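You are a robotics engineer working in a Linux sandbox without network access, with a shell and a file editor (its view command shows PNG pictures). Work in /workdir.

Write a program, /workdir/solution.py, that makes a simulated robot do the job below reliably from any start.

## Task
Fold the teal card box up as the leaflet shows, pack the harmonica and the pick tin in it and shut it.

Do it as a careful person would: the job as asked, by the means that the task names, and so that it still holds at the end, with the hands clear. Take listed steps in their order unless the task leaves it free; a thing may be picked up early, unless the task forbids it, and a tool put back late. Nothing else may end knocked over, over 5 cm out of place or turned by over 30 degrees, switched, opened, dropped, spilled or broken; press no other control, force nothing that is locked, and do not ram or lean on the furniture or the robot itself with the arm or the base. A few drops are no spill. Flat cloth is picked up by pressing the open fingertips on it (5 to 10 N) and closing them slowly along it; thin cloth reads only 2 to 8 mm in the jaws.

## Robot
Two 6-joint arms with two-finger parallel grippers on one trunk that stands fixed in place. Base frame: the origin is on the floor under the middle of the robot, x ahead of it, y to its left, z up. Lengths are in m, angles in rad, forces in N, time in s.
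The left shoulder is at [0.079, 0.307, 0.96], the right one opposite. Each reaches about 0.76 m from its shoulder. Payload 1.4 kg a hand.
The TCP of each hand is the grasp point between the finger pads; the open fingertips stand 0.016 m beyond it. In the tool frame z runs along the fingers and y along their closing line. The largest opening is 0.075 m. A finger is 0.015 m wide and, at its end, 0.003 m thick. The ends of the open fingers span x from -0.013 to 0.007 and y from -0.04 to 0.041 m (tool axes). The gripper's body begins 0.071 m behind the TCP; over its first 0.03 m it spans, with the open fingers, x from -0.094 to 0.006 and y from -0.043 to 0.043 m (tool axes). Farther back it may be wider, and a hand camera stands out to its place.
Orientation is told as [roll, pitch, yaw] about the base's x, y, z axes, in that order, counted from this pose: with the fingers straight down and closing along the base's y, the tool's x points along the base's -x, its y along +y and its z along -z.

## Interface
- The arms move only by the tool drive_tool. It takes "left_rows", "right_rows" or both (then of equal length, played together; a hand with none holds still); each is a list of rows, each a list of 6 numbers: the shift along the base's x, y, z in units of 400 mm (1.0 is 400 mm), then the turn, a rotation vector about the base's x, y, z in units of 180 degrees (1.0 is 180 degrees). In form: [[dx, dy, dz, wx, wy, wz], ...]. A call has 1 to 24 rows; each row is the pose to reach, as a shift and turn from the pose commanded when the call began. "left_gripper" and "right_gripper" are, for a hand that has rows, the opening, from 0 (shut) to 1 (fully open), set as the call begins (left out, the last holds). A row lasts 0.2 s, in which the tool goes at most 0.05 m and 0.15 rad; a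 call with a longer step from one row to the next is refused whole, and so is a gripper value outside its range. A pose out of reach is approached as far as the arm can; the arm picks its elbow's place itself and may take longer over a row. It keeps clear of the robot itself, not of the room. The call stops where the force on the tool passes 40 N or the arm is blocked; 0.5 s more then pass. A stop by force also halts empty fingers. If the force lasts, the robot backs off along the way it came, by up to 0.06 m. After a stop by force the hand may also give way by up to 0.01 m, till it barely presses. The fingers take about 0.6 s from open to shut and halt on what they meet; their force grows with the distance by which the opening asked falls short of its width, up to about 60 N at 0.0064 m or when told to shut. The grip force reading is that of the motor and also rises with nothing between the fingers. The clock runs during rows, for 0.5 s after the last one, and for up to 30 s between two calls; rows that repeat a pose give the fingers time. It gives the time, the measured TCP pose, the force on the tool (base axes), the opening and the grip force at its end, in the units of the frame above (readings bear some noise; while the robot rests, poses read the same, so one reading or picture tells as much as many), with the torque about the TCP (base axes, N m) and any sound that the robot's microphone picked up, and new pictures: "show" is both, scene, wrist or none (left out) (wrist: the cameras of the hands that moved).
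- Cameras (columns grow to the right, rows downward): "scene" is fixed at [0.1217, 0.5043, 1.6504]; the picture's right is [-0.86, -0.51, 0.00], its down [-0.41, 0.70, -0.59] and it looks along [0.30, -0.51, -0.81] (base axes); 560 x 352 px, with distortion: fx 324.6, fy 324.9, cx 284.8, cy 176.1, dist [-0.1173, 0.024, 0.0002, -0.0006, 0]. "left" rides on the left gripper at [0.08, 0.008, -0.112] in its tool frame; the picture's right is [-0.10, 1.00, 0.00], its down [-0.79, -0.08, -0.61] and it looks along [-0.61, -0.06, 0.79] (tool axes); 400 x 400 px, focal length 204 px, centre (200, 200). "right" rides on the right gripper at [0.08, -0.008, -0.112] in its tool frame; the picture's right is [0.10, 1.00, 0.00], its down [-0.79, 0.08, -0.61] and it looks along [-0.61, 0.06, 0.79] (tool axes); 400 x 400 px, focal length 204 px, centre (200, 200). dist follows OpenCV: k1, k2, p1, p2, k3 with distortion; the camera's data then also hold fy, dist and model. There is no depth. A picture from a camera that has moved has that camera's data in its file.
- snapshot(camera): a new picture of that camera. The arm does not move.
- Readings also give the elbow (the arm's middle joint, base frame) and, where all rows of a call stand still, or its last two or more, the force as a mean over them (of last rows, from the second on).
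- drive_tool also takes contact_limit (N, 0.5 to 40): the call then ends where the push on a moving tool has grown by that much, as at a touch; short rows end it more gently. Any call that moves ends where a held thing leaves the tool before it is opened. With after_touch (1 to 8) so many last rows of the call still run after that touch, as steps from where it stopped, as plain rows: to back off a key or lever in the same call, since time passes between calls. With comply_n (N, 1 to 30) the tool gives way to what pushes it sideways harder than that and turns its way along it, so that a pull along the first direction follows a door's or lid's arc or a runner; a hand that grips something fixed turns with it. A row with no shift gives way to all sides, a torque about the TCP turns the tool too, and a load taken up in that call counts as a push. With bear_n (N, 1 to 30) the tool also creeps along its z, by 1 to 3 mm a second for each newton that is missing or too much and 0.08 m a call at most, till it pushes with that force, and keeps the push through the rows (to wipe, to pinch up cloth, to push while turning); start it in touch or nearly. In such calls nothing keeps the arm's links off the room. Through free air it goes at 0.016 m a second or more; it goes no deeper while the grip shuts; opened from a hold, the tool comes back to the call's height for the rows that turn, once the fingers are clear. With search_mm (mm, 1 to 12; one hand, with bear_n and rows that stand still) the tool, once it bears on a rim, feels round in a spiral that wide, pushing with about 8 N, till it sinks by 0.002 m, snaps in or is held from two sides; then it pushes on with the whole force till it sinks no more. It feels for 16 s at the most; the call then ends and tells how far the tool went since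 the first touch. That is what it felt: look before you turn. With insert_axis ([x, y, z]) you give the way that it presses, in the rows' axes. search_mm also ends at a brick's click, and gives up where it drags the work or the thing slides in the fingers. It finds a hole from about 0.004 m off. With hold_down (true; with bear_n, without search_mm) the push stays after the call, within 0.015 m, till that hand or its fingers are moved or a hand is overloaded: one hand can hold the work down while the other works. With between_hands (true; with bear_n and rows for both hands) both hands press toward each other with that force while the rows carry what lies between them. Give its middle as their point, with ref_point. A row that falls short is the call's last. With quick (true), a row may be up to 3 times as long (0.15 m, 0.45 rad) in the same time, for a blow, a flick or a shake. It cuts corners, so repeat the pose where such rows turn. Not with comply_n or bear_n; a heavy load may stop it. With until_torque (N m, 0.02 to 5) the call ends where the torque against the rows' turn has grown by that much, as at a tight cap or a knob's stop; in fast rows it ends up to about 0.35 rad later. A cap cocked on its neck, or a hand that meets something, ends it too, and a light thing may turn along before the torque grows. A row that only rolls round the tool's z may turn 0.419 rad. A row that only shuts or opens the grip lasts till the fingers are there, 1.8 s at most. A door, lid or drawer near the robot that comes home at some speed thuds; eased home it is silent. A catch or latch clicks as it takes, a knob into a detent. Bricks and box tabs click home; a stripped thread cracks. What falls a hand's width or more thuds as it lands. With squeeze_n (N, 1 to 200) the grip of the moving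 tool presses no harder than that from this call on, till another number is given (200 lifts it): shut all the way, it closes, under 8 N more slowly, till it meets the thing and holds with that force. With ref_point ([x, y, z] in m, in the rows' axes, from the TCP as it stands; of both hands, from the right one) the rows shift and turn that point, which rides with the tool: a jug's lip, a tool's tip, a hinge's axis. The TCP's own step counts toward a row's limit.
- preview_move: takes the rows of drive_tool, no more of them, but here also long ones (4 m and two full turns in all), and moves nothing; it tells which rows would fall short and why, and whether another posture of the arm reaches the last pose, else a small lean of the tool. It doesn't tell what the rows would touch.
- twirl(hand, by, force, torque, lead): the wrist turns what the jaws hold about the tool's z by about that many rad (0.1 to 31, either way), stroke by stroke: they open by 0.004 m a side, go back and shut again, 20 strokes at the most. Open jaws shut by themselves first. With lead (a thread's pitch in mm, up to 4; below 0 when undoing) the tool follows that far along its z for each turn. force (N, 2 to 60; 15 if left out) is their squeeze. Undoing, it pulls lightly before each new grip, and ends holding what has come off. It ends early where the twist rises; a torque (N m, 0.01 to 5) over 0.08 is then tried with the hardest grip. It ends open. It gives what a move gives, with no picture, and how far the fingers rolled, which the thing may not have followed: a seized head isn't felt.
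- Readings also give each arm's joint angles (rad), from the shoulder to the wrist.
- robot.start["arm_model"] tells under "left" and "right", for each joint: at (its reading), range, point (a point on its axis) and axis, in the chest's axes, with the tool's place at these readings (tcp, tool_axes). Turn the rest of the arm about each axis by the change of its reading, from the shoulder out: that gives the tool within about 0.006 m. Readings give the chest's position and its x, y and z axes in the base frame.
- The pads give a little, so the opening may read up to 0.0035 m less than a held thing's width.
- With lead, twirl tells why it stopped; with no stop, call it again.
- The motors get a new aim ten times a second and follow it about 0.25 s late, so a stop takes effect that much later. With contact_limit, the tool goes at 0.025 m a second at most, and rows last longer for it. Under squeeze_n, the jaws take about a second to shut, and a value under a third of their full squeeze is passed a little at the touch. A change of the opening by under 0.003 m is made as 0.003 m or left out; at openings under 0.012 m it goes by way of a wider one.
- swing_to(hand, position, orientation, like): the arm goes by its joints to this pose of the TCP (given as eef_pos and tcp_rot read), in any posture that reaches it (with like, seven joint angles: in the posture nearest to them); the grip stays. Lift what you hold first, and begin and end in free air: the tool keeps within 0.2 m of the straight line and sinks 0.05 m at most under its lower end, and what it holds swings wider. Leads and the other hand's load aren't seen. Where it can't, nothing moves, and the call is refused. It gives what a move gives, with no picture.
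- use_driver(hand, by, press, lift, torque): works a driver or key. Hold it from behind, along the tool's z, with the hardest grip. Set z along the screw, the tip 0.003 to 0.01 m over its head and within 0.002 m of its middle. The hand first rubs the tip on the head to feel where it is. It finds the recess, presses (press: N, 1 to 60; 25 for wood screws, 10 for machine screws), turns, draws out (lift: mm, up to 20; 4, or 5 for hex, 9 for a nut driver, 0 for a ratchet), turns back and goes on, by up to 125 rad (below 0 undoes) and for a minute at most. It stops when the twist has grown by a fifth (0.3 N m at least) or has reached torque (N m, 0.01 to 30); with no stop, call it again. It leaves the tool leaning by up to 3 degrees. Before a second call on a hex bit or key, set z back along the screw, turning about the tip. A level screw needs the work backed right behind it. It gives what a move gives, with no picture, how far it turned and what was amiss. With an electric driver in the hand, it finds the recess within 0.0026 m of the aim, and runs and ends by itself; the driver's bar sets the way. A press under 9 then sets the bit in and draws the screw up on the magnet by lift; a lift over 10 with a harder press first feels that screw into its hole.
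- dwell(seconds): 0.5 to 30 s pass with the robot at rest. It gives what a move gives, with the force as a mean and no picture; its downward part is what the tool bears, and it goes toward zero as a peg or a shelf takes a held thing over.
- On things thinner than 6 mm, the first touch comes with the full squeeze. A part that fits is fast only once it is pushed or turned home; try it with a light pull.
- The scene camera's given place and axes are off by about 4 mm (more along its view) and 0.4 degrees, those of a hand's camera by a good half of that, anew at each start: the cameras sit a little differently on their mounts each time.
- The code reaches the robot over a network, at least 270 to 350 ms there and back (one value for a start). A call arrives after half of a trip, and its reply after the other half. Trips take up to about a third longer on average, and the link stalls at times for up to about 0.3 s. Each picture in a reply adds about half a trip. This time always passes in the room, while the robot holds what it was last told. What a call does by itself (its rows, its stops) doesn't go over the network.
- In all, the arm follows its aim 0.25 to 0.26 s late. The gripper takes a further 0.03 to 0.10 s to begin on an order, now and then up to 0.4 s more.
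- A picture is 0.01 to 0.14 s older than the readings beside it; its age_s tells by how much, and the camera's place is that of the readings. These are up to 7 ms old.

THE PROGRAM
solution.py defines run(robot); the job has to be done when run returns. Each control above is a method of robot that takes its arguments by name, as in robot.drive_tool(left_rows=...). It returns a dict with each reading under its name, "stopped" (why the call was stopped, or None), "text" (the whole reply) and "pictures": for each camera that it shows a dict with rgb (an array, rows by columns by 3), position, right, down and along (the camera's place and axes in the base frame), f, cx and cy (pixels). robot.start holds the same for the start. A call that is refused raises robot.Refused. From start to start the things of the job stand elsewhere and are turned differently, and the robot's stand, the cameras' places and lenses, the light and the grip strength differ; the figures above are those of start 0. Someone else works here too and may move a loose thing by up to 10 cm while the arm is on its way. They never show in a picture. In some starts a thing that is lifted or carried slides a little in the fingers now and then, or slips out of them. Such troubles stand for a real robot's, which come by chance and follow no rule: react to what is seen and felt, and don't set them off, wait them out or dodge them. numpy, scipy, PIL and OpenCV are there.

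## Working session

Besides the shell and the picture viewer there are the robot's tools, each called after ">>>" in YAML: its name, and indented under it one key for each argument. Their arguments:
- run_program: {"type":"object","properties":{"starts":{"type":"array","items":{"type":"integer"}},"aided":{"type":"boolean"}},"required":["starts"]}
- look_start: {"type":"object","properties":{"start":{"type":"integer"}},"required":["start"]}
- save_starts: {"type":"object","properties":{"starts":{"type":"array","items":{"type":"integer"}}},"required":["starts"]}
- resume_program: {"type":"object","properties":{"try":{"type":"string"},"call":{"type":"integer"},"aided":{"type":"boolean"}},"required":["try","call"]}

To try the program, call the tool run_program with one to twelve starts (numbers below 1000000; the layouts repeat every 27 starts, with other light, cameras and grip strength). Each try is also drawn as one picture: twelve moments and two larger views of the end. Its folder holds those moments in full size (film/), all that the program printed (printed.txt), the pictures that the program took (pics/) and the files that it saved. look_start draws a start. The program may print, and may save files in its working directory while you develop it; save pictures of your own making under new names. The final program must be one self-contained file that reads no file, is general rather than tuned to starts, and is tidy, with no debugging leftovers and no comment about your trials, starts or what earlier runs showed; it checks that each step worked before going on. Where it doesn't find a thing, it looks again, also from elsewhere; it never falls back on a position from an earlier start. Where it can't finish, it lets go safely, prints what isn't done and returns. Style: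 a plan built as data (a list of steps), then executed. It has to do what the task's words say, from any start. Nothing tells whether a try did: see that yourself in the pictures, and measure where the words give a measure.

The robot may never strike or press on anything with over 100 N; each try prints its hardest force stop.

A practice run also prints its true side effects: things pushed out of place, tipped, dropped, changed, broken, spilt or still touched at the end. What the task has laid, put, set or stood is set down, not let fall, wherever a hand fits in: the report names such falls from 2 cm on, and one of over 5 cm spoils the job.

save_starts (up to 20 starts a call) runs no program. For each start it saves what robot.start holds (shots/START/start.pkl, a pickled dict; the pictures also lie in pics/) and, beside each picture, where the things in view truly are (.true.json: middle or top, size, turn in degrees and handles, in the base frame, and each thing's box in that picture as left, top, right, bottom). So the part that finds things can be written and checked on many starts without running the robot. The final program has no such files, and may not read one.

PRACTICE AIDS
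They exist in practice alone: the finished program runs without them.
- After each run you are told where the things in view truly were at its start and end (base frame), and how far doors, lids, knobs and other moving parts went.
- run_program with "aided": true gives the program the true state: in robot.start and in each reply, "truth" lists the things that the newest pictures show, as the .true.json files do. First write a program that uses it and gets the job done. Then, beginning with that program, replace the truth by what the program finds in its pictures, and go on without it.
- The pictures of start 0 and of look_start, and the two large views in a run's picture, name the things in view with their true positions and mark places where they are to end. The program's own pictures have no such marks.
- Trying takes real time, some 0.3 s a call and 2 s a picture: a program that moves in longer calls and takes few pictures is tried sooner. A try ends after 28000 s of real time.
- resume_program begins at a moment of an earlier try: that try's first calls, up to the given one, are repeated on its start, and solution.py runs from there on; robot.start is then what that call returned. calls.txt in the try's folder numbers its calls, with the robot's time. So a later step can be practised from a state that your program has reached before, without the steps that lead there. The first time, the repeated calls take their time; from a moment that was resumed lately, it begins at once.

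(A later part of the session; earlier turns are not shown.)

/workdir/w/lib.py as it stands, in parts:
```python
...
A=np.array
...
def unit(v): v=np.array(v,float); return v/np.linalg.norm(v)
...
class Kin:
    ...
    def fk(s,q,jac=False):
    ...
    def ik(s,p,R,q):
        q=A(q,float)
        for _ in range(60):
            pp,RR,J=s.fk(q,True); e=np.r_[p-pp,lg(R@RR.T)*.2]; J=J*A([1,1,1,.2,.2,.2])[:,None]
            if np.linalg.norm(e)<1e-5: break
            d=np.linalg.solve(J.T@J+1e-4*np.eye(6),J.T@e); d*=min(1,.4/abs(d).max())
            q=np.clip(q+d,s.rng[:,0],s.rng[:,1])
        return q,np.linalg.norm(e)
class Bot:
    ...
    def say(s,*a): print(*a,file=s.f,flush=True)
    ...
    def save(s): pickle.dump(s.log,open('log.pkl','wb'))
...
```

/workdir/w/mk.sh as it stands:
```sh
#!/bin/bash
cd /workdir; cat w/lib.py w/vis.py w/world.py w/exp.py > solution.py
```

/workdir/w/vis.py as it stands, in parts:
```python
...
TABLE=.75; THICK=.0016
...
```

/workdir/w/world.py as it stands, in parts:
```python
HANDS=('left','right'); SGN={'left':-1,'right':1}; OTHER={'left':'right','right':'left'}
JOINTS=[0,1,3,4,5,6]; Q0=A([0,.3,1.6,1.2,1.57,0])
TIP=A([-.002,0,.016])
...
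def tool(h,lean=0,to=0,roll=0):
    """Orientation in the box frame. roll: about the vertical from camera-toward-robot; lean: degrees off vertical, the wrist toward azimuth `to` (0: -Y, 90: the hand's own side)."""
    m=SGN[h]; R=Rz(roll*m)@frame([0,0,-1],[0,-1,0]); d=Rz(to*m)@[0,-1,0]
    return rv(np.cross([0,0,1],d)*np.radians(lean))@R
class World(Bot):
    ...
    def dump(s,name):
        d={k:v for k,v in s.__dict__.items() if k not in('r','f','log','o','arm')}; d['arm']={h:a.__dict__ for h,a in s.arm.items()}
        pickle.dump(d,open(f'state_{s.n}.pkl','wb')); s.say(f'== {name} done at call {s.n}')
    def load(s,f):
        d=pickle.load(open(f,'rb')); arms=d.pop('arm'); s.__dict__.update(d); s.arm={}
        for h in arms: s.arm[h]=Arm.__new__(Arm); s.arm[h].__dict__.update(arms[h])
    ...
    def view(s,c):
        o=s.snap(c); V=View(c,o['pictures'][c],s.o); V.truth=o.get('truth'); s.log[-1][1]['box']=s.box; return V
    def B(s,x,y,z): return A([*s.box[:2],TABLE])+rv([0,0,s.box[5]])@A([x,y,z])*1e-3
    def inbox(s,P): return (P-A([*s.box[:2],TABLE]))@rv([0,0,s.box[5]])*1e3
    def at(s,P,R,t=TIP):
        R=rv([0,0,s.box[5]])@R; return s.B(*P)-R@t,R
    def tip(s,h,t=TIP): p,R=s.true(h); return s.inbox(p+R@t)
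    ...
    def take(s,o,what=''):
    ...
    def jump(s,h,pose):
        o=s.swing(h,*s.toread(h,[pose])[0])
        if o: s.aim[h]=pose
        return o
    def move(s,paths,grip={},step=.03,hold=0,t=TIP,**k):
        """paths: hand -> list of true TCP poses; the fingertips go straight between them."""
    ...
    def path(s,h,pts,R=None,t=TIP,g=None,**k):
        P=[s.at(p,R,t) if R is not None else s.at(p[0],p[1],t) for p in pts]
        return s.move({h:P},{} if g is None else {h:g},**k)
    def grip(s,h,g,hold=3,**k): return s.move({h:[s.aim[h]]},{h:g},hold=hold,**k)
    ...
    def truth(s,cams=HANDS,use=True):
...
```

View /workdir/runs/012_start3/film.png

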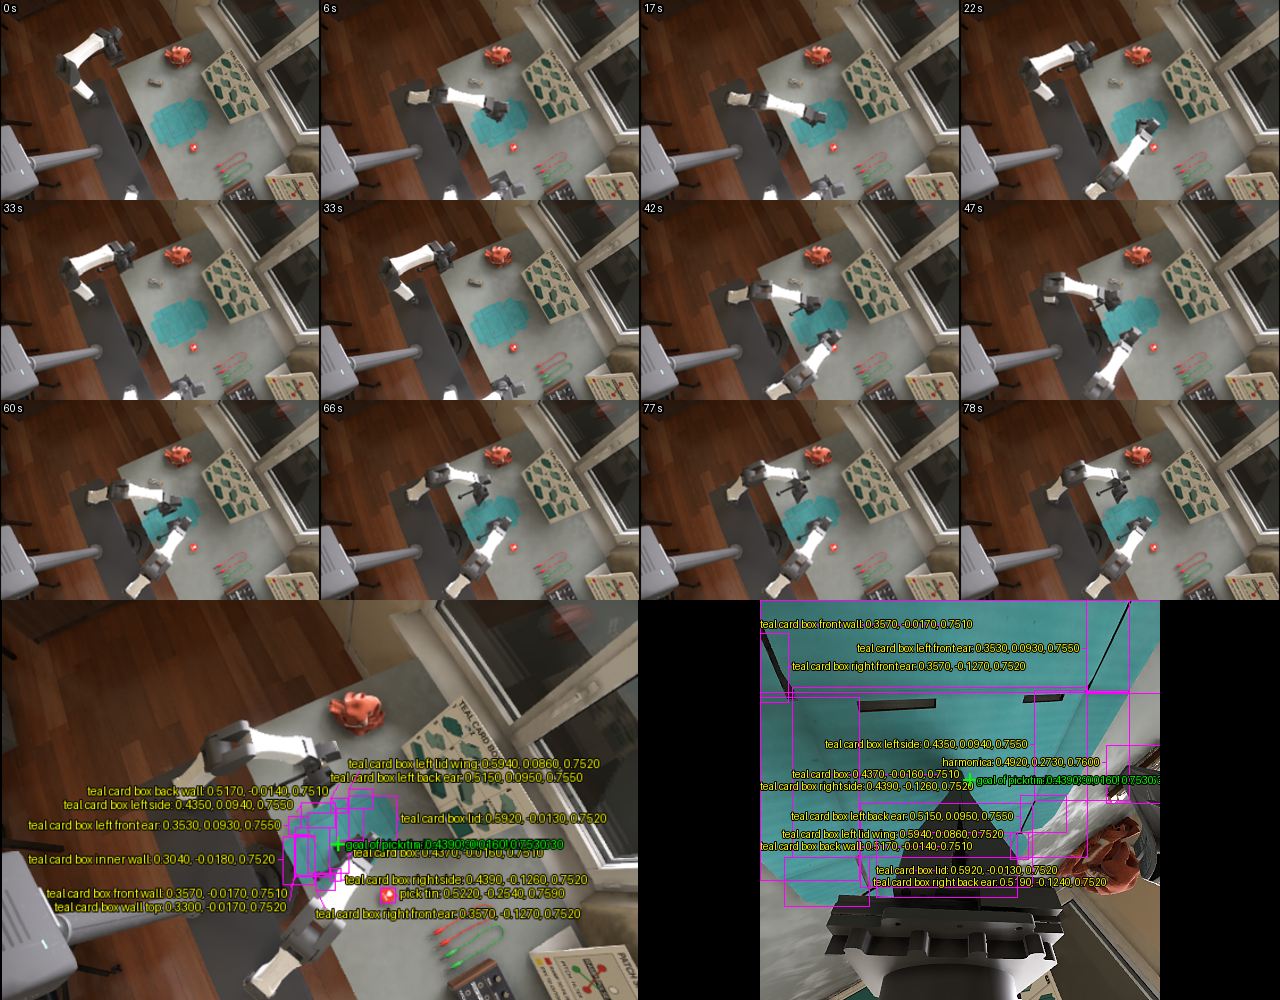

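```bash
cd /workdir; cat >> w/world.py <<'EOF'
    def push(s,h,P,R,t=TIP,tol=1.5,n=6,gain=.8,along=None,cap=45,**k):
        """Bring the fingertip to P (box mm) against a load by leading it."""
        P=A(P,float)
        for _ in range(n):
            e=P-s.tip(h,t)
            if along is not None and e@unit(along)<tol or np.linalg.norm(e)<tol*1.5: break
            p,Q=s.aim[h]; lead=s.inbox(p+Q@t)+gain*e-P; lead*=min(1,cap/np.linalg.norm(lead))
            s.path(h,[P+lead],R,t,step=.015,**k)
        return P-s.tip(h,t)
EOF
cat > w/exp.py <<'EOF'
def drag(w,goal,z=-22):
    Rs={h:tool(h,25,50,0) for h in HANDS}
    w.move({h:[w.at((SGN[h]*75,0,30),Rs[h])] for h in HANDS})
    w.move({h:[w.at((SGN[h]*75,0,z),Rs[h])] for h in HANDS},step=.02)
    w.box[[0,1,5]]=goal
    w.move({h:[w.at((SGN[h]*75,0,z),Rs[h])] for h in HANDS},step=.02)
    for _ in range(2):
        w.move({h:[(w.aim[h][0]+.8*(w.B(SGN[h]*75,0,0)-w.B(*w.tip(h)))*[1,1,0],w.aim[h][1])] for h in HANDS},step=.02)
    w.truth(use=False)
    w.move({h:[w.at((SGN[h]*75,0,z/2),Rs[h]),w.at((SGN[h]*80,0,70),Rs[h])] for h in HANDS})
    w.truth()
def hold(w,o,X,Y,z=-42,lean=25,to=80):
    Rh=tool(o,lean,to,0); w.path(o,[(X,Y,70)],Rh,g=0); w.path(o,[(X,Y,10),(X,Y,z)],Rh,step=.015)
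def lift_side(w,h):
    m=SGN[h]; hold(w,OTHER[h],-m*10,0)
    R=tool(h,17,90,0); t=A([-.002,-m*.019,.016])
    w.path(h,[(m*148,0,50),(m*146,0,-10)],R,t,g=.5,step=.02)
    w.path(h,[(m*80,0,-7)],R,t,step=.01)
    w.path(h,[(m*x,0,z) for x,z in ((78,10),(77,20),(75,28),(72,36))],R,t)
    w.truth([h])
    w.path(h,[(m*105,0,55),(m*160,0,60)],R,t,g=.5)
    w.truth([h])
def raise_side(w,h):
    m=SGN[h]; R=tool(h,40,90,0)
    w.path(h,[(m*160,0,30),(m*150,0,-3),(m*125,0,-1),(m*100,0,14),(m*85,0,30)],R,g=0,step=.015); w.truth([h])
    for x in (88,82,78):
        w.push(h,(m*x,0,32),R,along=(-m,0,0)); w.truth([h])
    w.path(h,[(m*130,0,40)],R); w.truth([h])
def run(robot):
    w=World(robot); w.load('/workdir/runs/012_start3/state_31.pkl')
    Rs={h:tool(h,25,50,0) for h in HANDS}
    for h in HANDS: w.jump(h,w.at((SGN[h]*75,0,50),Rs[h]))
    drag(w,(.385,0,-np.pi/2)); w.dump('drag')
    for h in HANDS: lift_side(w,h); raise_side(w,h); w.path(h,[(SGN[h]*130,0,90)],tool(h,30,90,0)); w.path(OTHER[h],[(-SGN[h]*40,0,90)],tool(OTHER[h],25,80,0)); w.dump(h)
    w.save()
EOF
w/mk.sh
```

```text
(no output)
```

>>> resume_program:
  try: "012_start3"
  call: 31
  aided: true

```text
start 3: the program ran to its end; ended at 104 s after 50 calls; force stops 0; side effects: none; picture: runs/013_start3/film.png
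truly, at the start (base frame, m): teal card box middle [0.485, -0.059, 0.751], turned -90.0 degrees; harmonica middle [0.492, 0.273, 0.76], turned 141.0 degrees; teal card box inside top [0.487, -0.059, 0.753], turned -90.0 degrees; pick tin middle [0.522, -0.254, 0.759], turned -83.0 degrees; teal card box right front ear middle [0.402, -0.168, 0.751], turned to -0.0 degrees (shut 90.0, open 0.0); red plug middle [0.612, -0.483, 0.757], turned 90.0 degrees; red plug middle [0.612, -0.441, 0.757], turned 90.0 degrees; green plug middle [0.612, -0.524, 0.757], turned 90.0 degrees; green plug middle [0.612, -0.566, 0.757], turned 90.0 degrees
truly, at the end (base frame, m): teal card box middle [0.419, -0.014, 0.751], turned -89.0 degrees; harmonica middle [0.492, 0.273, 0.76], turned 141.0 degrees; teal card box inside top [0.421, -0.014, 0.753], turned -89.0 degrees; pick tin middle [0.522, -0.254, 0.759], turned -83.0 degrees; teal card box right side middle [0.42, -0.112, 0.772], turned to 60.0 degrees (shut 90.0, open 0.0); teal card box left side middle [0.418, 0.084, 0.772], turned to 61.5 degrees (shut 90.0, open 0.0); teal card box right front ear middle [0.337, -0.113, 0.772], turned to 0.1 degrees (shut 90.0, open 0.0); teal card box right back ear middle [0.5, -0.111, 0.772], turned to 0.4 degrees (shut 90.0, open 0.0); teal card box left front ear middle [0.336, 0.083, 0.772], turned to 0.1 degrees (shut 90.0, open 0.0); teal card box left back ear middle [0.498, 0.085, 0.772], turned to 0.4 degrees (shut 90.0, open 0.0); teal card box front wall middle [0.339, -0.014, 0.752], turned to 0.0 degrees (shut 90.0, open 0.0); teal card box back wall middle [0.499, -0.013, 0.752], turned to 0.0 degrees (shut 90.0, open 0.0); teal card box wall top middle [0.312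, -0.015, 0.752], turned to 0.0 degrees (shut 90.0, open 0.0); teal card box inner wall middle [0.285, -0.015, 0.752], turned to 0.0 degrees (shut 90.0, open 0.0); teal card box right lid wing middle [0.578, -0.111, 0.752], turned to 0.0 degrees (shut 90.0, open 0.0); teal card box lid middle [0.574, -0.012, 0.752], turned to -0.0 degrees (shut 90.0, open 0.0)
truly, parts that move: teal card box right front ear turns from 90 (shut) to 0 (open) degrees: -0 at the start, -0 to 0.1 on the way, 0.1 at the end; teal card box right side turns from 90 (shut) to 0 (open) degrees: -0 at the start, -0 to 114.1 on the way, 60 at the end; teal card box inner wall turns from 90 (shut) to 0 (open) degrees: -0 at the start, -0 to -0 on the way, 0 at the end; teal card box wall top turns from 90 (shut) to 0 (open) degrees: -0 at the start, -0 to -0 on the way, 0 at the end; teal card box front wall turns from 90 (shut) to 0 (open) degrees: -0 at the start, -0 to 0.1 on the way, 0 at the end; teal card box right back ear turns from 90 (shut) to 0 (open) degrees: 0 at the start, 0 to 0.4 on the way, 0.4 at the end; teal card box right lid wing turns from 90 (shut) to 0 (open) degrees: 0 at the start, 0 to 0.1 on the way, 0 at the end; teal card box back wall turns from 90 (shut) to 0 (open) degrees: -0 at the start, -0 to 0.1 on the way, 0 at the end
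```

```bash
cd /workdir; cat > w/L <<'EOF'
#!/bin/bash
d=$(ls -d /workdir/runs/* | sort | tail -1); [ -n "$1" ] && d=$(ls -d /workdir/runs/$1*|head -1); echo $d; grep -v ' snap ' $d/log.txt | cut -c1-200 | tail -n ${2:-200}; grep -A20 Traceback $d/printed.txt | tail -8
EOF
chmod +x w/L; w/L
```

```text
/workdir/runs/013_start3
#32 l -70,-3,51 e 5,-3,1 F -3,-8,1 w0.0 
#33 r 74,-1,50 e -1,-1,-0 F 1,-3,1 w0.0 
#34 l -73,1,33 e 2,1,3 F -2,-4,1 w0.0 r 75,0,33 e -0,0,3 F -1,1,1 w0.0 
#35 l -72,3,1 e 3,3,23 F -2,-2,8 w0.0 r 73,2,1 e -1,2,23 F 2,-4,12 w0.0 
#36 l -56,33,3 e 18,31,24 F 4,7,0 w0.0 r 70,42,3 e -5,40,24 F 2,4,4 w0.0 
#37 l -67,12,3 e 22,36,24 F 4,6,3 w0.0 r 65,12,4 e -13,43,24 F -1,5,3 w0.0 
#38 l -72,1,2 e 24,35,24 F 2,2,5 w0.0 r 67,-3,4 e -18,38,24 F -1,4,3 w0.0 
   T  ([0.415, -0.013, 0.751], -89.0, 0)
#41 l -77,-3,68 e 3,-3,-2 F 4,5,-2 w0.0 r 76,-2,70 e -4,-2,0 F 1,-1,-2 w0.0 
   T  ([0.415, -0.013, 0.751], -89.0, 0)
== drag done at call 43
#44 r 10,-0,74 e 0,-0,4 F 3,-6,-0 w0.0 
#45 r 5,4,-1 e -3,4,41 F 5,-2,17 w0.0 
#46 l -127,-0,2 e 1,-1,7 F -2,-5,4 w37.9 
#47 l -114,-0,-1 e -50,0,1 F -12,-2,7 w38.8 
#48 l -107,0,26 e -51,1,-15 F -8,3,-2 w38.7 
   T ls=35 ([0.417, -0.009, 0.751], -89.0, 0)
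#50 l -143,-1,64 e -1,-1,-2 F 2,5,-1 w38.0 
   T ls=15 ([0.417, -0.009, 0.751], -89.0, 0)
#52 l -119,0,17 e -33,1,-12 F -10,0,1 w0.0 
   T ls=39 ([0.417, -0.009, 0.751], -89.0, 0)
#54 l -80,-3,28 e -19,-2,-14 F -4,0,-1 w0.0 
   T ls=112 ([0.417, -0.009, 0.751], -89.0, 0)
   T ls=113 ([0.417, -0.009, 0.751], -89.0, 0)
#57 l -72,-1,36 e -12,-3,-10 F -4,-2,-2 w0.0 
   T ls=114 ([0.417, -0.009, 0.751], -89.0, 0)
#59 l -129,1,35 e 1,1,-5 F 1,-0,-0 w0.0 
   T ls=62 ([0.417, -0.009, 0.751], -89.0, 0)
#61 l -129,0,87 e 1,0,-3 F -1,-7,-1 w0.0 
#62 r 35,-4,91 e -4,-4,1 F -0,-0,-2 w0.0 
== left done at call 62
#63 l -13,-2,71 e -3,-2,1 F 1,3,-1 w0.0 
#64 l -4,4,-2 e 5,4,40 F -6,-3,16 w0.0 
#65 r 128,0,3 e 1,0,8 F 1,-1,5 w37.9 
#66 r 114,0,-0 e 49,-0,1 F 13,-4,5 w38.9 
#67 r 106,1,28 e 49,1,-13 F 8,0,0 w38.8 
   T rs=36 ls=62 ([0.419, -0.014, 0.751], -89.0, 0)
#69 r 142,1,63 e 0,1,-3 F -1,4,-1 w38.0 
   T ls=62 rs=13 ([0.419, -0.014, 0.751], -89.0, 0)
#71 r 119,1,18 e 33,0,-11 F 10,-1,2 w0.0 
   T rs=38 ls=62 ([0.419, -0.014, 0.751], -89.0, 0)
#73 r 80,0,28 e 19,0,-13 F 4,-0,-1 w0.0 
   T rs=106 ls=62 ([0.419, -0.014, 0.751], -89.0, 0)
   T rs=107 ls=62 ([0.419, -0.014, 0.751], -89.0, 0)
#76 r 71,-2,36 e 12,-1,-8 F 2,2,-1 w0.0 
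   T rs=114 ls=62 ([0.419, -0.014, 0.751], -89.0, 0)
#78 r 129,-1,40 e -1,-1,-0 F -1,0,-0 w0.0 
   T rs=60 ls=62 ([0.42, -0.014, 0.751], -89.0, 0)
#80 r 129,-1,88 e -0,-1,-2 F 0,2,-2 w0.0 
#81 l -38,-4,87 e 2,-4,-3 F 2,6,-1 w0.0 
== right done at call 81
```

```bash
cd /workdir; python3 - <<'EOF'
s=open('w/exp.py').read()
s=s[:s.index('def run')]+'''
def run(robot):
    w=World(robot); w.load('/workdir/runs/013_start3/state_81.pkl')
    h='right'; m=1; hold(w,'left',-10,0); R=tool(h,40,90,0)
    def T():
        V=w.view(h); w.say('   ',w.o['time'],[(t['name'][14:],t['now']) for t in V.truth if 'now' in t and 'side' in t['name']])
    w.path(h,[(135,0,40)],R); T()
    for x,dw in ((55,0),(55,20),(55,0),(30,0),(10,5)):
        w.path(h,[(100,0,30),(x,0,38)],R,step=.015); T()
        if dw: w.take(robot.dwell(seconds=dw),'dwell'); T()
        w.path(h,[(100,0,36),(135,0,36)],R); T()
    w.take(robot.dwell(seconds=20),'dwell'); T()
    w.save()
'''
open('w/exp.py','w').write(s)
EOF
w/mk.sh
```

```text
(no output)
```

>>> resume_program:
  try: "013_start3"
  call: 81
  aided: true

```text
start 3: the program ran to its end; ended at 185 s after 30 calls; force stops 0; side effects: gift box is still touched; picture: runs/014_start3/film.png
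truly, at the start (base frame, m): teal card box middle [0.485, -0.059, 0.751], turned -90.0 degrees; harmonica middle [0.492, 0.273, 0.76], turned 141.0 degrees; teal card box inside top [0.487, -0.059, 0.753], turned -90.0 degrees; pick tin middle [0.522, -0.254, 0.759], turned -83.0 degrees; teal card box right front ear middle [0.402, -0.168, 0.751], turned to -0.0 degrees (shut 90.0, open 0.0); red plug middle [0.612, -0.483, 0.757], turned 90.0 degrees; red plug middle [0.612, -0.441, 0.757], turned 90.0 degrees; green plug middle [0.612, -0.524, 0.757], turned 90.0 degrees; green plug middle [0.612, -0.566, 0.757], turned 90.0 degrees
truly, at the end (base frame, m): teal card box middle [0.424, -0.024, 0.751], turned -90.0 degrees; harmonica middle [0.492, 0.273, 0.76], turned 141.0 degrees; teal card box inside top [0.426, -0.024, 0.753], turned -90.0 degrees; pick tin middle [0.522, -0.254, 0.759], turned -83.0 degrees; teal card box right side middle [0.425, -0.12, 0.773], turned to 66.6 degrees (shut 90.0, open 0.0); teal card box back wall middle [0.505, -0.023, 0.751], turned to 0.1 degrees (shut 90.0, open 0.0); teal card box left side middle [0.424, 0.074, 0.772], turned to 61.4 degrees (shut 90.0, open 0.0); teal card box front wall middle [0.344, -0.024, 0.752], turned to 0.0 degrees (shut 90.0, open 0.0); teal card box right front ear middle [0.343, -0.123, 0.772], turned to -6.2 degrees (shut 90.0, open 0.0); teal card box right back ear middle [0.505, -0.121, 0.772], turned to -6.1 degrees (shut 90.0, open 0.0); teal card box left back ear middle [0.503, 0.074, 0.772], turned to 0.4 degrees (shut 90.0, open 0.0); teal card box wall top middle [0.317, -0.025, 0.752], turned to 0.0 degrees (shut 90.0, open 0.0); teal card box left front ear middle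 [0.341, 0.073, 0.772], turned to 0.1 degrees (shut 90.0, open 0.0); teal card box inner wall middle [0.291, -0.025, 0.752], turned to 0.0 degrees (shut 90.0, open 0.0); teal card box lid middle [0.58, -0.022, 0.752], turned to -0.0 degrees (shut 90.0, open 0.0); teal card box right lid wing middle [0.583, -0.121, 0.752], turned to 0.0 degrees (shut 90.0, open 0.0)
truly, parts that move: teal card box right front ear turns from 90 (shut) to 0 (open) degrees: -0 at the start, -22.1 to 0.1 on the way, -6.2 at the end; teal card box right side turns from 90 (shut) to 0 (open) degrees: -0 at the start, -0 to 144.8 on the way, 66.6 at the end; teal card box inner wall turns from 90 (shut) to 0 (open) degrees: -0 at the start, -0 to -0 on the way, 0 at the end; teal card box wall top turns from 90 (shut) to 0 (open) degrees: -0 at the start, -0 to -0 on the way, 0 at the end; teal card box front wall turns from 90 (shut) to 0 (open) degrees: -0 at the start, -0 to 0.1 on the way, 0 at the end; teal card box left front ear turns from 90 (shut) to 0 (open) degrees: -0 at the start, -0 to 0.1 on the way, 0.1 at the end; teal card box right back ear turns from 90 (shut) to 0 (open) degrees: 0 at the start, -22 to 0.4 on the way, -6.1 at the end; teal card box left side turns from 90 (shut) to 0 (open) degrees: -0 at the start, -0 to 114.3 on the way, 61.4 at the end
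```

```bash
cd /workdir; w/L
```

```text
/workdir/runs/014_start3
#82 l -12,-2,72 e -2,-2,2 F -1,-3,1 w0.0 
#83 l -2,5,-2 e 7,5,40 F -5,-2,14 w0.0 
#84 r 136,1,43 e 1,1,3 F -0,-0,2 w0.0 
    108.8 [('right side', 59.9), ('left side', 61.5)]
#86 r 62,2,36 e 7,2,-2 F 4,-4,2 w0.0 
    111.6 [('right side', 131.0), ('left side', 61.5)]
#88 r 131,1,39 e -3,1,3 F -3,-5,1 w0.0 
    113.8 [('right side', 68.4), ('left side', 61.5)]
#90 r 65,-1,32 e 10,-1,-6 F 2,-2,0 w0.0 
    116.6 [('right side', 132.1), ('left side', 61.5)]
#92 
    138.0 [('right side', 132.8), ('left side', 61.4)]
#94 r 134,-0,35 e -1,-0,-1 F -1,-4,0 w0.0 
    140.2 [('right side', 78.9), ('left side', 61.4)]
#96 r 62,-1,34 e 6,-1,-4 F 2,-1,-2 w0.0 
    143.0 [('right side', 134.0), ('left side', 61.4)]
#98 r 134,-1,34 e -1,-1,-2 F -1,-6,2 w0.0 
    145.2 [('right side', 79.2), ('left side', 61.4)]
#100 r 58,-2,29 e 26,-2,-8 F 8,-1,1 w0.0 
    148.2 [('right side', 140.0), ('left side', 61.4)]
#102 r 136,-2,34 e 1,-2,-2 F -1,-4,0 w0.0 
    150.6 [('right side', 81.3), ('left side', 61.4)]
#104 r 54,-1,27 e 42,-1,-10 F 14,-4,4 w0.0 
    154.1 [('right side', 144.8), ('left side', 61.4)]
#106 
    160.5 [('right side', 83.8), ('left side', 61.4)]
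#108 r 132,-0,36 e -3,-0,0 F -1,2,-1 w0.0 
    163.1 [('right side', 66.5), ('left side', 61.4)]
#110 
    184.4 [('right side', 66.6), ('left side', 61.4)]
```

```bash
cd /workdir; python3 - <<'EOF'
s=open('w/exp.py').read()
s=s[:s.index('def run')]+'''
def run(robot):
    w=World(robot); w.load('/workdir/runs/013_start3/state_81.pkl')
    def T():
        V=w.view(h); w.say('   ',w.o['time'],[(t['name'][14:],t['now']) for t in V.truth if 'now' in t and 'side' in t['name']])
    h='right'; m=1; hold(w,'left',-20,0); R=tool(h,40,90,0)
    w.path(h,[(135,0,40)],R); T()
    for x,dw in ((66,30),(66,30),(66,30)):
        w.path(h,[(100,0,30),(x,0,38)],R,step=.015); T()
        if dw: w.take(robot.dwell(seconds=dw),'dwell'); T()
        w.path(h,[(100,0,36),(135,0,36)],R); T()
    w.path(h,[(135,0,90)],R); w.path('left',[(-30,0,90)],tool('left',25,80,0))
    h='left'; m=-1; hold(w,'right',20,0);  R=tool(h,40,90,0)
    w.path(h,[(-135,0,90),(-135,0,40)],R); T()
    arc=[(-100,0,30),(-65,0,34),(-52,0,22)]
    for end in ((-52,0,8),(-52,0,-2),(-52,0,-20)):
        R2=tool(h,25,90,0)
        w.path(h,[(arc[0],R),(arc[1],R),(arc[2],R2),(end,R2)],step=.012); T()
        w.path(h,[((-62,0,20),R2),((-80,0,34),R),((-135,0,36),R)],step=.015); T()
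    w.take(robot.dwell(seconds=20),'dwell'); T()
    w.save()
'''
open('w/exp.py','w').write(s)
EOF
w/mk.sh
```

```text
(no output)
```

>>> resume_program:
  try: "013_start3"
  call: 81
  aided: true

```text
start 3: the program ran to its end; ended at 271 s after 42 calls; force stops 0; side effects: gift box is still touched; picture: runs/015_start3/film.png
truly, at the start (base frame, m): teal card box middle [0.485, -0.059, 0.751], turned -90.0 degrees; harmonica middle [0.492, 0.273, 0.76], turned 141.0 degrees; teal card box inside top [0.487, -0.059, 0.753], turned -90.0 degrees; pick tin middle [0.522, -0.254, 0.759], turned -83.0 degrees; teal card box right front ear middle [0.402, -0.168, 0.751], turned to -0.0 degrees (shut 90.0, open 0.0); red plug middle [0.612, -0.483, 0.757], turned 90.0 degrees; red plug middle [0.612, -0.441, 0.757], turned 90.0 degrees; green plug middle [0.612, -0.524, 0.757], turned 90.0 degrees; green plug middle [0.612, -0.566, 0.757], turned 90.0 degrees
truly, at the end (base frame, m): teal card box middle [0.423, -0.018, 0.751], turned -90.0 degrees; harmonica middle [0.492, 0.273, 0.76], turned 141.0 degrees; teal card box inside top [0.425, -0.018, 0.753], turned -90.0 degrees; pick tin middle [0.522, -0.254, 0.759], turned -83.0 degrees; teal card box left side middle [0.423, 0.072, 0.775], turned to 83.1 degrees (shut 90.0, open 0.0); teal card box right side middle [0.424, -0.111, 0.774], turned to 73.1 degrees (shut 90.0, open 0.0); teal card box front wall middle [0.343, -0.018, 0.752], turned to 0.0 degrees (shut 90.0, open 0.0); teal card box back wall middle [0.504, -0.017, 0.751], turned to 0.1 degrees (shut 90.0, open 0.0); teal card box left front ear middle [0.341, 0.076, 0.774], turned to -10.2 degrees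 (shut 90.0, open 0.0); teal card box left back ear middle [0.502, 0.077, 0.774], turned to -10.2 degrees (shut 90.0, open 0.0); teal card box wall top middle [0.316, -0.018, 0.752], turned to -0.0 degrees (shut 90.0, open 0.0); teal card box right front ear middle [0.341, -0.111, 0.774], turned to 0.1 degrees (shut 90.0, open 0.0); teal card box right back ear middle [0.503, -0.111, 0.774], turned to 0.3 degrees (shut 90.0, open 0.0); teal card box inner wall middle [0.29, -0.018, 0.752], turned to -0.0 degrees (shut 90.0, open 0.0); teal card box lid middle [0.579, -0.017, 0.752], turned to -0.0 degrees (shut 90.0, open 0.0); teal card box left lid wing middle [0.581, 0.082, 0.752], turned to 0.0 degrees (shut 90.0, open 0.0)
truly, parts that move: teal card box right front ear turns from 90 (shut) to 0 (open) degrees: -0 at the start, -0 to 0.1 on the way, 0.1 at the end; teal card box right side turns from 90 (shut) to 0 (open) degrees: 60 at the start, 59.8 to 123.7 on the way, 73.1 at the end; teal card box left side turns from 90 (shut) to 0 (open) degrees: 61.5 at the start, 61.2 to 145.5 on the way, 83.1 at the end; teal card box right back ear turns from 90 (shut) to 0 (open) degrees: 0.4 at the start, 0.3 to 0.4 on the way, 0.3 at the end; teal card box left front ear turns from 90 (shut) to 0 (open) degrees: 0.1 at the start, -23.8 to 0.1 on the way, -10.2 at the end; teal card box left back ear turns from 90 (shut) to 0 (open) degrees: 0.4 at the start, -23.8 to 0.4 on the way, -10.2 at the end; teal card box front wall turns from 90 (shut) to 0 (open) degrees: 0 at the start, 0 to 0.1 on the way, 0 at the end; teal card box back wall turns from 90 (shut) to 0 (open) degrees: 0 at the start, 0 to 0.1 on the way, 0.1 at the end
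```

```bash
cd /workdir; w/L
```

```text
/workdir/runs/015_start3
#82 l -22,-1,72 e -2,-1,2 F 0,1,0 w0.0 
#83 l -12,6,-2 e 6,6,40 F -7,-3,14 w0.0 
#84 r 135,0,43 e -0,0,3 F -0,-4,2 w0.0 
    108.5 [('right side', 59.8), ('left side', 61.3)]
#86 r 71,3,42 e 5,2,4 F 2,1,1 w0.0 
    111.1 [('right side', 117.7), ('left side', 61.3)]
#88 
    142.5 [('right side', 119.6), ('left side', 61.3)]
#90 r 134,2,37 e -1,2,1 F 0,2,-0 w0.0 
    144.7 [('right side', 70.6), ('left side', 61.3)]
#92 r 76,-0,32 e 9,-0,-6 F 3,1,0 w0.0 
    147.3 [('right side', 120.0), ('left side', 61.3)]
#94 
    178.7 [('right side', 120.9), ('left side', 61.3)]
#96 r 135,-0,34 e -0,0,-2 F -0,-2,-1 w0.0 
    180.9 [('right side', 71.4), ('left side', 61.3)]
#98 r 74,-1,32 e 7,-1,-5 F 3,-1,0 w0.0 
    183.5 [('right side', 122.9), ('left side', 61.3)]
#100 
    214.9 [('right side', 123.7), ('left side', 61.3)]
#102 r 134,-0,34 e -1,-0,-2 F -1,-2,0 w0.0 
    217.1 [('right side', 73.2), ('left side', 61.3)]
#104 r 135,-1,85 e -0,-1,-5 F -1,-5,-2 w0.0 
#105 l -28,-4,87 e 1,-4,-3 F 0,-1,-3 w0.0 
#106 r 19,-2,71 e -1,-2,1 F 2,-5,1 w0.0 
#107 r 16,1,-1 e -3,1,41 F 6,-5,17 w0.0 
#108 l -134,1,43 e 1,1,3 F 1,1,2 w0.0 
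    227.4 [('left side', 61.2), ('right side', 73.1)]
#110 l -57,1,22 e -6,1,14 F -2,3,4 w0.0 
    231.3 [('left side', 136.2), ('right side', 73.1)]
#112 l -135,-0,31 e -0,-0,-5 F 1,2,-1 w0.0 
    234.6 [('left side', 73.4), ('right side', 73.1)]
#114 l -53,0,22 e -2,0,24 F -4,-3,8 w0.0 
    238.4 [('left side', 139.8), ('right side', 73.1)]
#116 l -134,1,34 e 1,1,-2 F -0,-3,1 w0.0 
    241.6 [('left side', 78.6), ('right side', 73.1)]
#118 l -52,-0,19 e -1,-0,38 F -6,-5,15 w0.0 
    245.6 [('left side', 145.5), ('right side', 73.1)]
#120 l -134,0,34 e 1,0,-2 F 1,4,-2 w0.0 
    248.9 [('left side', 83.1), ('right side', 73.1)]
#122 
    270.3 [('left side', 83.1), ('right side', 73.1)]
```

```bash
cd /workdir; cat > w/exp.py <<'EOF'
def hold(w,o,X,Y,z=-42,lean=25,to=80):
    Rh=tool(o,lean,to,0); up(w,o); w.path(o,[(X,Y,80)],Rh,g=0); w.path(o,[(X,Y,10),(X,Y,z)],Rh,step=.02)
def up(w,h,z=80):
    p,R=w.aim[h]; d=z*1e-3+TABLE-(p+R@TIP)[2]
    if d>0: w.move({h:[(p+[0,0,d],R)]})
def lift_side(w,h):
    m=SGN[h]; hold(w,OTHER[h],-m*15,0)
    R=tool(h,17,90,0); t=A([-.002,-m*.019,.016]); up(w,h)
    w.path(h,[(m*148,0,70),(m*146,0,-10)],R,t,g=.5,step=.025)
    w.path(h,[(m*85,0,-7)],R,t,step=.012)
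    w.path(h,[(m*x,0,z) for x,z in ((83,10),(82,20),(80,28),(78,36))],R,t,hold=5)
    w.path(h,[(m*115,0,45),(m*160,0,50)],R,t,g=.5)
    w.truth([h])
def raise_side(w,h):
    m=SGN[h]; R=tool(h,40,90,0)
    arc=lambda a,r=36:(m*(86.5+r*np.cos(np.radians(a))),0,r*np.sin(np.radians(a)))
    w.path(h,[(m*160,0,30),(m*148,0,-2),(m*120,0,0)]+[arc(a) for a in range(20,131,22)],R,g=0,step=.015)
    w.push(h,arc(131,38),R,along=(-m,0,-1)); w.grip(h,0,hold=15); w.truth([h])
    w.path(h,[arc(100,38),arc(70,40),(m*130,0,45)],R); w.truth([h])
def ear(w,h,e):
    m=SGN[h]; r=42 if e<0 else 38; R=tool(h,35,25,0) if e<0 else tool(h,20,95,0)
    arc=lambda a,z=14:(m*(88-r*np.sin(np.radians(a))),e*(53.3+r*np.cos(np.radians(a))),z)
    up(w,h); w.path(h,[(m*125,e*90,80),(m*120,e*90,14)],R,g=0)
    w.path(h,[arc(a) for a in range(0,126,25)],R,step=.015); w.truth([h])
    w.push(h,arc(125),R,along=(m*.57,-e*.82,0)); w.grip(h,0,hold=12); w.truth([h])
    w.path(h,[arc(100),arc(70),arc(50),arc(50,80)],R); w.truth([h])
def run(robot):
    w=World(robot); w.load('/workdir/runs/013_start3/state_43.pkl')
    for h in HANDS: lift_side(w,h); raise_side(w,h); w.dump(h)
    for h in HANDS[::-1]:
        if h=='left': hold(w,OTHER[h],-SGN[h]*25,0)
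        for e in (-1,1): ear(w,h,e)
        w.dump(h)
    w.save()
EOF
w/mk.sh
```

```text
(no output)
```

>>> resume_program:
  try: "013_start3"
  call: 43
  aided: true

```text
start 3: the program ran to its end; ended at 173 s after 68 calls; force stops 0; side effects: gift box is still touched; picture: runs/016_start3/film.png
truly, at the start (base frame, m): teal card box middle [0.485, -0.059, 0.751], turned -90.0 degrees; harmonica middle [0.492, 0.273, 0.76], turned 141.0 degrees; teal card box inside top [0.487, -0.059, 0.753], turned -90.0 degrees; pick tin middle [0.522, -0.254, 0.759], turned -83.0 degrees; teal card box right front ear middle [0.402, -0.168, 0.751], turned to -0.0 degrees (shut 90.0, open 0.0); red plug middle [0.612, -0.483, 0.757], turned 90.0 degrees; red plug middle [0.612, -0.441, 0.757], turned 90.0 degrees; green plug middle [0.612, -0.524, 0.757], turned 90.0 degrees; green plug middle [0.612, -0.566, 0.757], turned 90.0 degrees
truly, at the end (base frame, m): teal card box middle [0.427, 0.011, 0.751], turned -90.0 degrees; harmonica middle [0.492, 0.273, 0.76], turned 141.0 degrees; teal card box inside top [0.428, 0.011, 0.753], turned -90.0 degrees; pick tin middle [0.522, -0.254, 0.759], turned -83.0 degrees; teal card box right side middle [0.428, -0.098, 0.76], turned to 21.8 degrees (shut 90.0, open 0.0); teal card box front wall middle [0.346, 0.01, 0.752], turned to 0.2 degrees (shut 90.0, open 0.0); teal card box back wall middle [0.507, 0.011, 0.751], turned to 0.1 degrees (shut 90.0, open 0.0); teal card box left back ear middle [0.505, 0.121, 0.755], turned to 0.2 degrees (shut 90.0, open 0.0); teal card box wall top middle [0.32, 0.01, 0.752], turned to -0.2 degrees (shut 90.0, open 0.0); teal card box right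 front ear middle [0.345, -0.099, 0.76], turned to -1.3 degrees (shut 90.0, open 0.0); teal card box right back ear middle [0.507, -0.097, 0.76], turned to 0.3 degrees (shut 90.0, open 0.0); teal card box left side middle [0.426, 0.12, 0.755], turned to 9.7 degrees (shut 90.0, open 0.0); teal card box left lid wing middle [0.584, 0.111, 0.752], turned to 0.1 degrees (shut 90.0, open 0.0); teal card box inner wall middle [0.293, 0.01, 0.752], turned to -0.0 degrees (shut 90.0, open 0.0); teal card box lid middle [0.582, 0.012, 0.752], turned to -0.1 degrees (shut 90.0, open 0.0); teal card box left front ear middle [0.343, 0.12, 0.755], turned to -0.1 degrees (shut 90.0, open 0.0)
truly, parts that move: teal card box right front ear turns from 90 (shut) to 0 (open) degrees: -0 at the start, -1.4 to -0 on the way, -1.3 at the end; teal card box right side turns from 90 (shut) to 0 (open) degrees: -0 at the start, -0 to 32.7 on the way, 21.8 at the end; teal card box inner wall turns from 90 (shut) to 0 (open) degrees: -0 at the start, -0 to -0 on the way, -0 at the end; teal card box wall top turns from 90 (shut) to 0 (open) degrees: -0 at the start, -0.2 to -0 on the way, -0.2 at the end; teal card box front wall turns from 90 (shut) to 0 (open) degrees: -0 at the start, -0 to 0.4 on the way, 0.2 at the end; teal card box left front ear turns from 90 (shut) to 0 (open) degrees: -0 at the start, -0.1 to 0.1 on the way, -0.1 at the end; teal card box right back ear turns from 90 (shut) to 0 (open) degrees: 0 at the start, 0 to 0.4 on the way, 0.3 at the end; teal card box left side turns from 90 (shut) to 0 (open) degrees: -0 at the start, -0 to 10.1 on the way, 9.7 at the end
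```

```bash
cd /workdir; w/L
```

```text
/workdir/runs/016_start3
#44 r 63,-34,80 e -3,-3,-0 F -0,-1,-2 w0.0 
#45 r 15,0,81 e 0,0,1 F 3,-8,0 w0.0 
#46 r 11,3,-1 e -3,3,41 F 7,-5,17 w0.0 
#47 l -91,-33,78 e 2,-4,-2 F 3,4,-3 w0.0 
#48 l -129,4,2 e -1,4,7 F -0,2,6 w37.9 
#49 l -114,3,-1 e -46,4,1 F -12,-2,6 w38.8 
#50 l -67,-5,35 e -7,-5,-6 F -0,0,-0 w38.0 
#51 l -142,1,53 e -0,1,-2 F 1,4,-0 w38.0 
   T ls=8 ([0.417, -0.009, 0.751], -89.0, 0)
#53 l -64,1,30 e -1,1,2 F 1,6,-2 w0.0 
#54 l -62,1,29 e -0,2,2 F 1,0,1 w0.0 
#55 l -62,1,29 e -0,2,2 F -0,-0,1 w0.0 
   T ls=10 ([0.417, -0.008, 0.751], -89.0, 0)
#57 l -131,-1,43 e -1,-1,-2 F 1,4,-2 w0.0 
   T ls=10 ([0.417, -0.008, 0.751], -89.0, 0)
== left done at call 58
#59 l -129,-3,76 e 1,-3,-4 F -0,0,-2 w0.0 
#60 l -13,-2,81 e 2,-2,1 F 1,3,1 w0.0 
#61 l -10,-0,-2 e 4,-0,40 F -9,-7,17 w0.0 
#62 r 19,-3,77 e -1,-1,-3 F 1,-0,-2 w0.0 
#63 r 124,4,3 e -3,3,7 F 1,1,8 w37.9 
#64 r 110,3,0 e 41,3,2 F 12,-5,5 w38.7 
#65 r 66,-7,36 e 6,-6,-6 F 0,0,-1 w38.0 
#66 r 142,0,53 e 0,0,-3 F -1,4,-1 w38.0 
   T rs=7 ls=10 ([0.418, -0.009, 0.751], -89.0, 0)
#68 r 127,2,6 e 60,1,-20 F 19,-7,5 w0.0 
#69 r 102,6,7 e 79,6,-34 F 18,3,0 w0.0 
#70 r 99,5,11 e 74,8,-33 F 18,1,2 w0.0 
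#71 r 97,5,15 e 72,9,-29 F 18,2,3 w0.0 
#72 r 97,5,16 e 72,10,-28 F 19,2,5 w0.0 
#73 r 97,5,16 e 73,10,-28 F 18,2,5 w0.0 
#74 r 95,6,19 e 71,11,-24 F 18,2,6 w0.0 
#75 r 95,5,20 e 70,10,-23 F 19,3,6 w0.0 
   T rs=33 ls=10 ([0.423, 0.018, 0.751], -90.0, 0)
#77 r 130,1,42 e 0,1,-3 F -1,2,-1 w0.0 
   T rs=30 ls=10 ([0.425, 0.013, 0.751], -90.0, 0)
== right done at call 78
#79 r 126,-2,76 e 1,-0,-4 F -0,7,-2 w0.0 
#80 r 116,-87,16 e -4,3,2 F -0,0,3 w0.0 
#81 r 52,-28,15 e -2,1,1 F 3,-3,-1 w0.0 
   T rs=22 rfe=-1 ls=10 ([0.425, 0.011, 0.751], -90.0, 0)
#83 r 52,-29,14 e -2,1,1 F -1,1,-0 w0.0 
#84 r 52,-29,14 e -2,1,1 F -1,-0,-0 w0.0 
   T rfe=-1 rs=22 ls=10 ([0.425, 0.011, 0.751], -90.0, 0)
#86 r 56,-82,76 e 0,-2,-4 F 0,0,-2 w0.0 
   T rfe=-1 rs=22 ls=10 ([0.425, 0.011, 0.751], -90.0, 0)
#88 r 121,92,17 e 1,2,3 F -0,5,2 w0.0 
#89 r 56,31,12 e -1,-1,-2 F -4,11,-3 w0.0 
   T rs=22 ls=10 rfe=-1 ([0.426, 0.01, 0.751], -90.0, 0)
#91 r 55,29,11 e -1,-1,-3 F -1,3,-1 w0.0 
   T rs=22 ls=10 rfe=-1 ([0.426, 0.009, 0.751], -90.0, 0)
#93 r 58,76,73 e -1,-1,-7 F 1,-3,-1 w0.0 
   T rs=22 ls=10 rfe=-1 ([0.426, 0.009, 0.751], -90.0, 0)
== right done at call 94
#95 r 24,-1,77 e -1,-1,-3 F -3,9,-2 w0.0 
#96 r 23,1,-1 e -1,2,41 F 8,-7,17 w0.0 
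#97 l 4,-11,76 e 2,-2,-5 F -1,-1,-1 w0.0 
#98 l -120,-89,16 e 0,1,2 F 0,-0,3 w0.0 
#99 l -54,-29,16 e -0,-0,2 F -1,-2,-0 w0.0 
   T ls=10 rs=22 rfe=-1 ([0.426, 0.009, 0.751], -90.0, 0)
#101 l -54,-29,16 e -0,-0,2 F 0,0,0 w0.0 
   T ls=10 rs=22 rfe=-1 ([0.426, 0.01, 0.751], -90.0, 0)
#103 l -57,-81,78 e -1,-1,-2 F -1,1,-2 w0.0 
   T rs=22 rfe=-1 ls=10 ([0.426, 0.01, 0.751], -90.0, 0)
#105 l -120,93,18 e 0,2,4 F 0,2,2 w0.0 
#106 l -57,30,12 e -1,-1,-2 F 2,5,-0 w0.0 
   T ls=10 rs=22 rfe=-1 ([0.427, 0.01, 0.751], -90.0, 0)
#108 l -57,29,11 e -1,-2,-3 F 1,2,-1 w0.0 
   T ls=10 rs=22 rfe=-1 ([0.427, 0.01, 0.751], -90.0, 0)
#110 l -59,75,76 e 0,-3,-4 F -4,-11,-2 w0.0 
   T rs=22 rfe=-1 ls=10 ([0.427, 0.011, 0.751], -90.0, 0)
== left done at call 111
```

```bash
cd /workdir; cat > w/k.py <<'EOF'
exec(open('/workdir/w/lib.py').read()); exec(open('/workdir/w/vis.py').read()); exec(open('/workdir/w/world.py').read())
import glob
w=World.__new__(World); w.load('/workdir/runs/013_start3/state_43.pkl')
X=[];Y=[]
for r in ('013','014','015','016'):
    for what,o,cmd in pickle.load(open(glob.glob(f'runs/{r}_*/log.pkl')[0],'rb')):
        for h in HANDS:
            if what.startswith('drive') and h in what:
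                a=w.arm[h]; q=A(o[h+'_joint angles'])[JOINTS]; qc,e=a.ik(*cmd[h],q); p,R,J=a.fk(q,True)
                X.append(q-qc); Y.append(J.T@np.r_[o[h+'_wrist_force'],o[h+'_torque']])
X=A(X);Y=A(Y)
for j in range(6):
    k=(X[:,j]@Y[:,j])/(X[:,j]@X[:,j]); print(j,'k',k,'res',np.std(Y[:,j]-k*X[:,j]),'range',np.degrees(X[:,j].min()),np.degrees(X[:,j].max()),'typ',np.degrees(np.median(abs(X[:,j]))))
EOF
python3 w/k.py
```

```text
0 k 76.33052435887308 res 0.44641919183865764 range -5.023853422747658 0.33279870268204803 typ 0.25698033743778115
1 k 64.0746692978997 res 0.7692517311458582 range -5.1654894044361495 1.1579257003384142 typ 0.4843129751429679
2 k 67.82842698375715 res 1.0534131664314261 range -2.2201422443638137 2.204985770427943 typ 0.45213972884356507
3 k 12.376003582388917 res 0.7744996680637033 range -6.112821645416666 6.6961624191024365 typ 0.4852687558468347
4 k 10.328572570468905 res 0.20599320414280448 range -4.138286889343762 16.15902532560132 typ 0.5668212837768899
5 k 10.387505859849506 res 0.08743158420478647 range -4.420209876006717 0.6922526507384922 typ 0.2618483483060698
```

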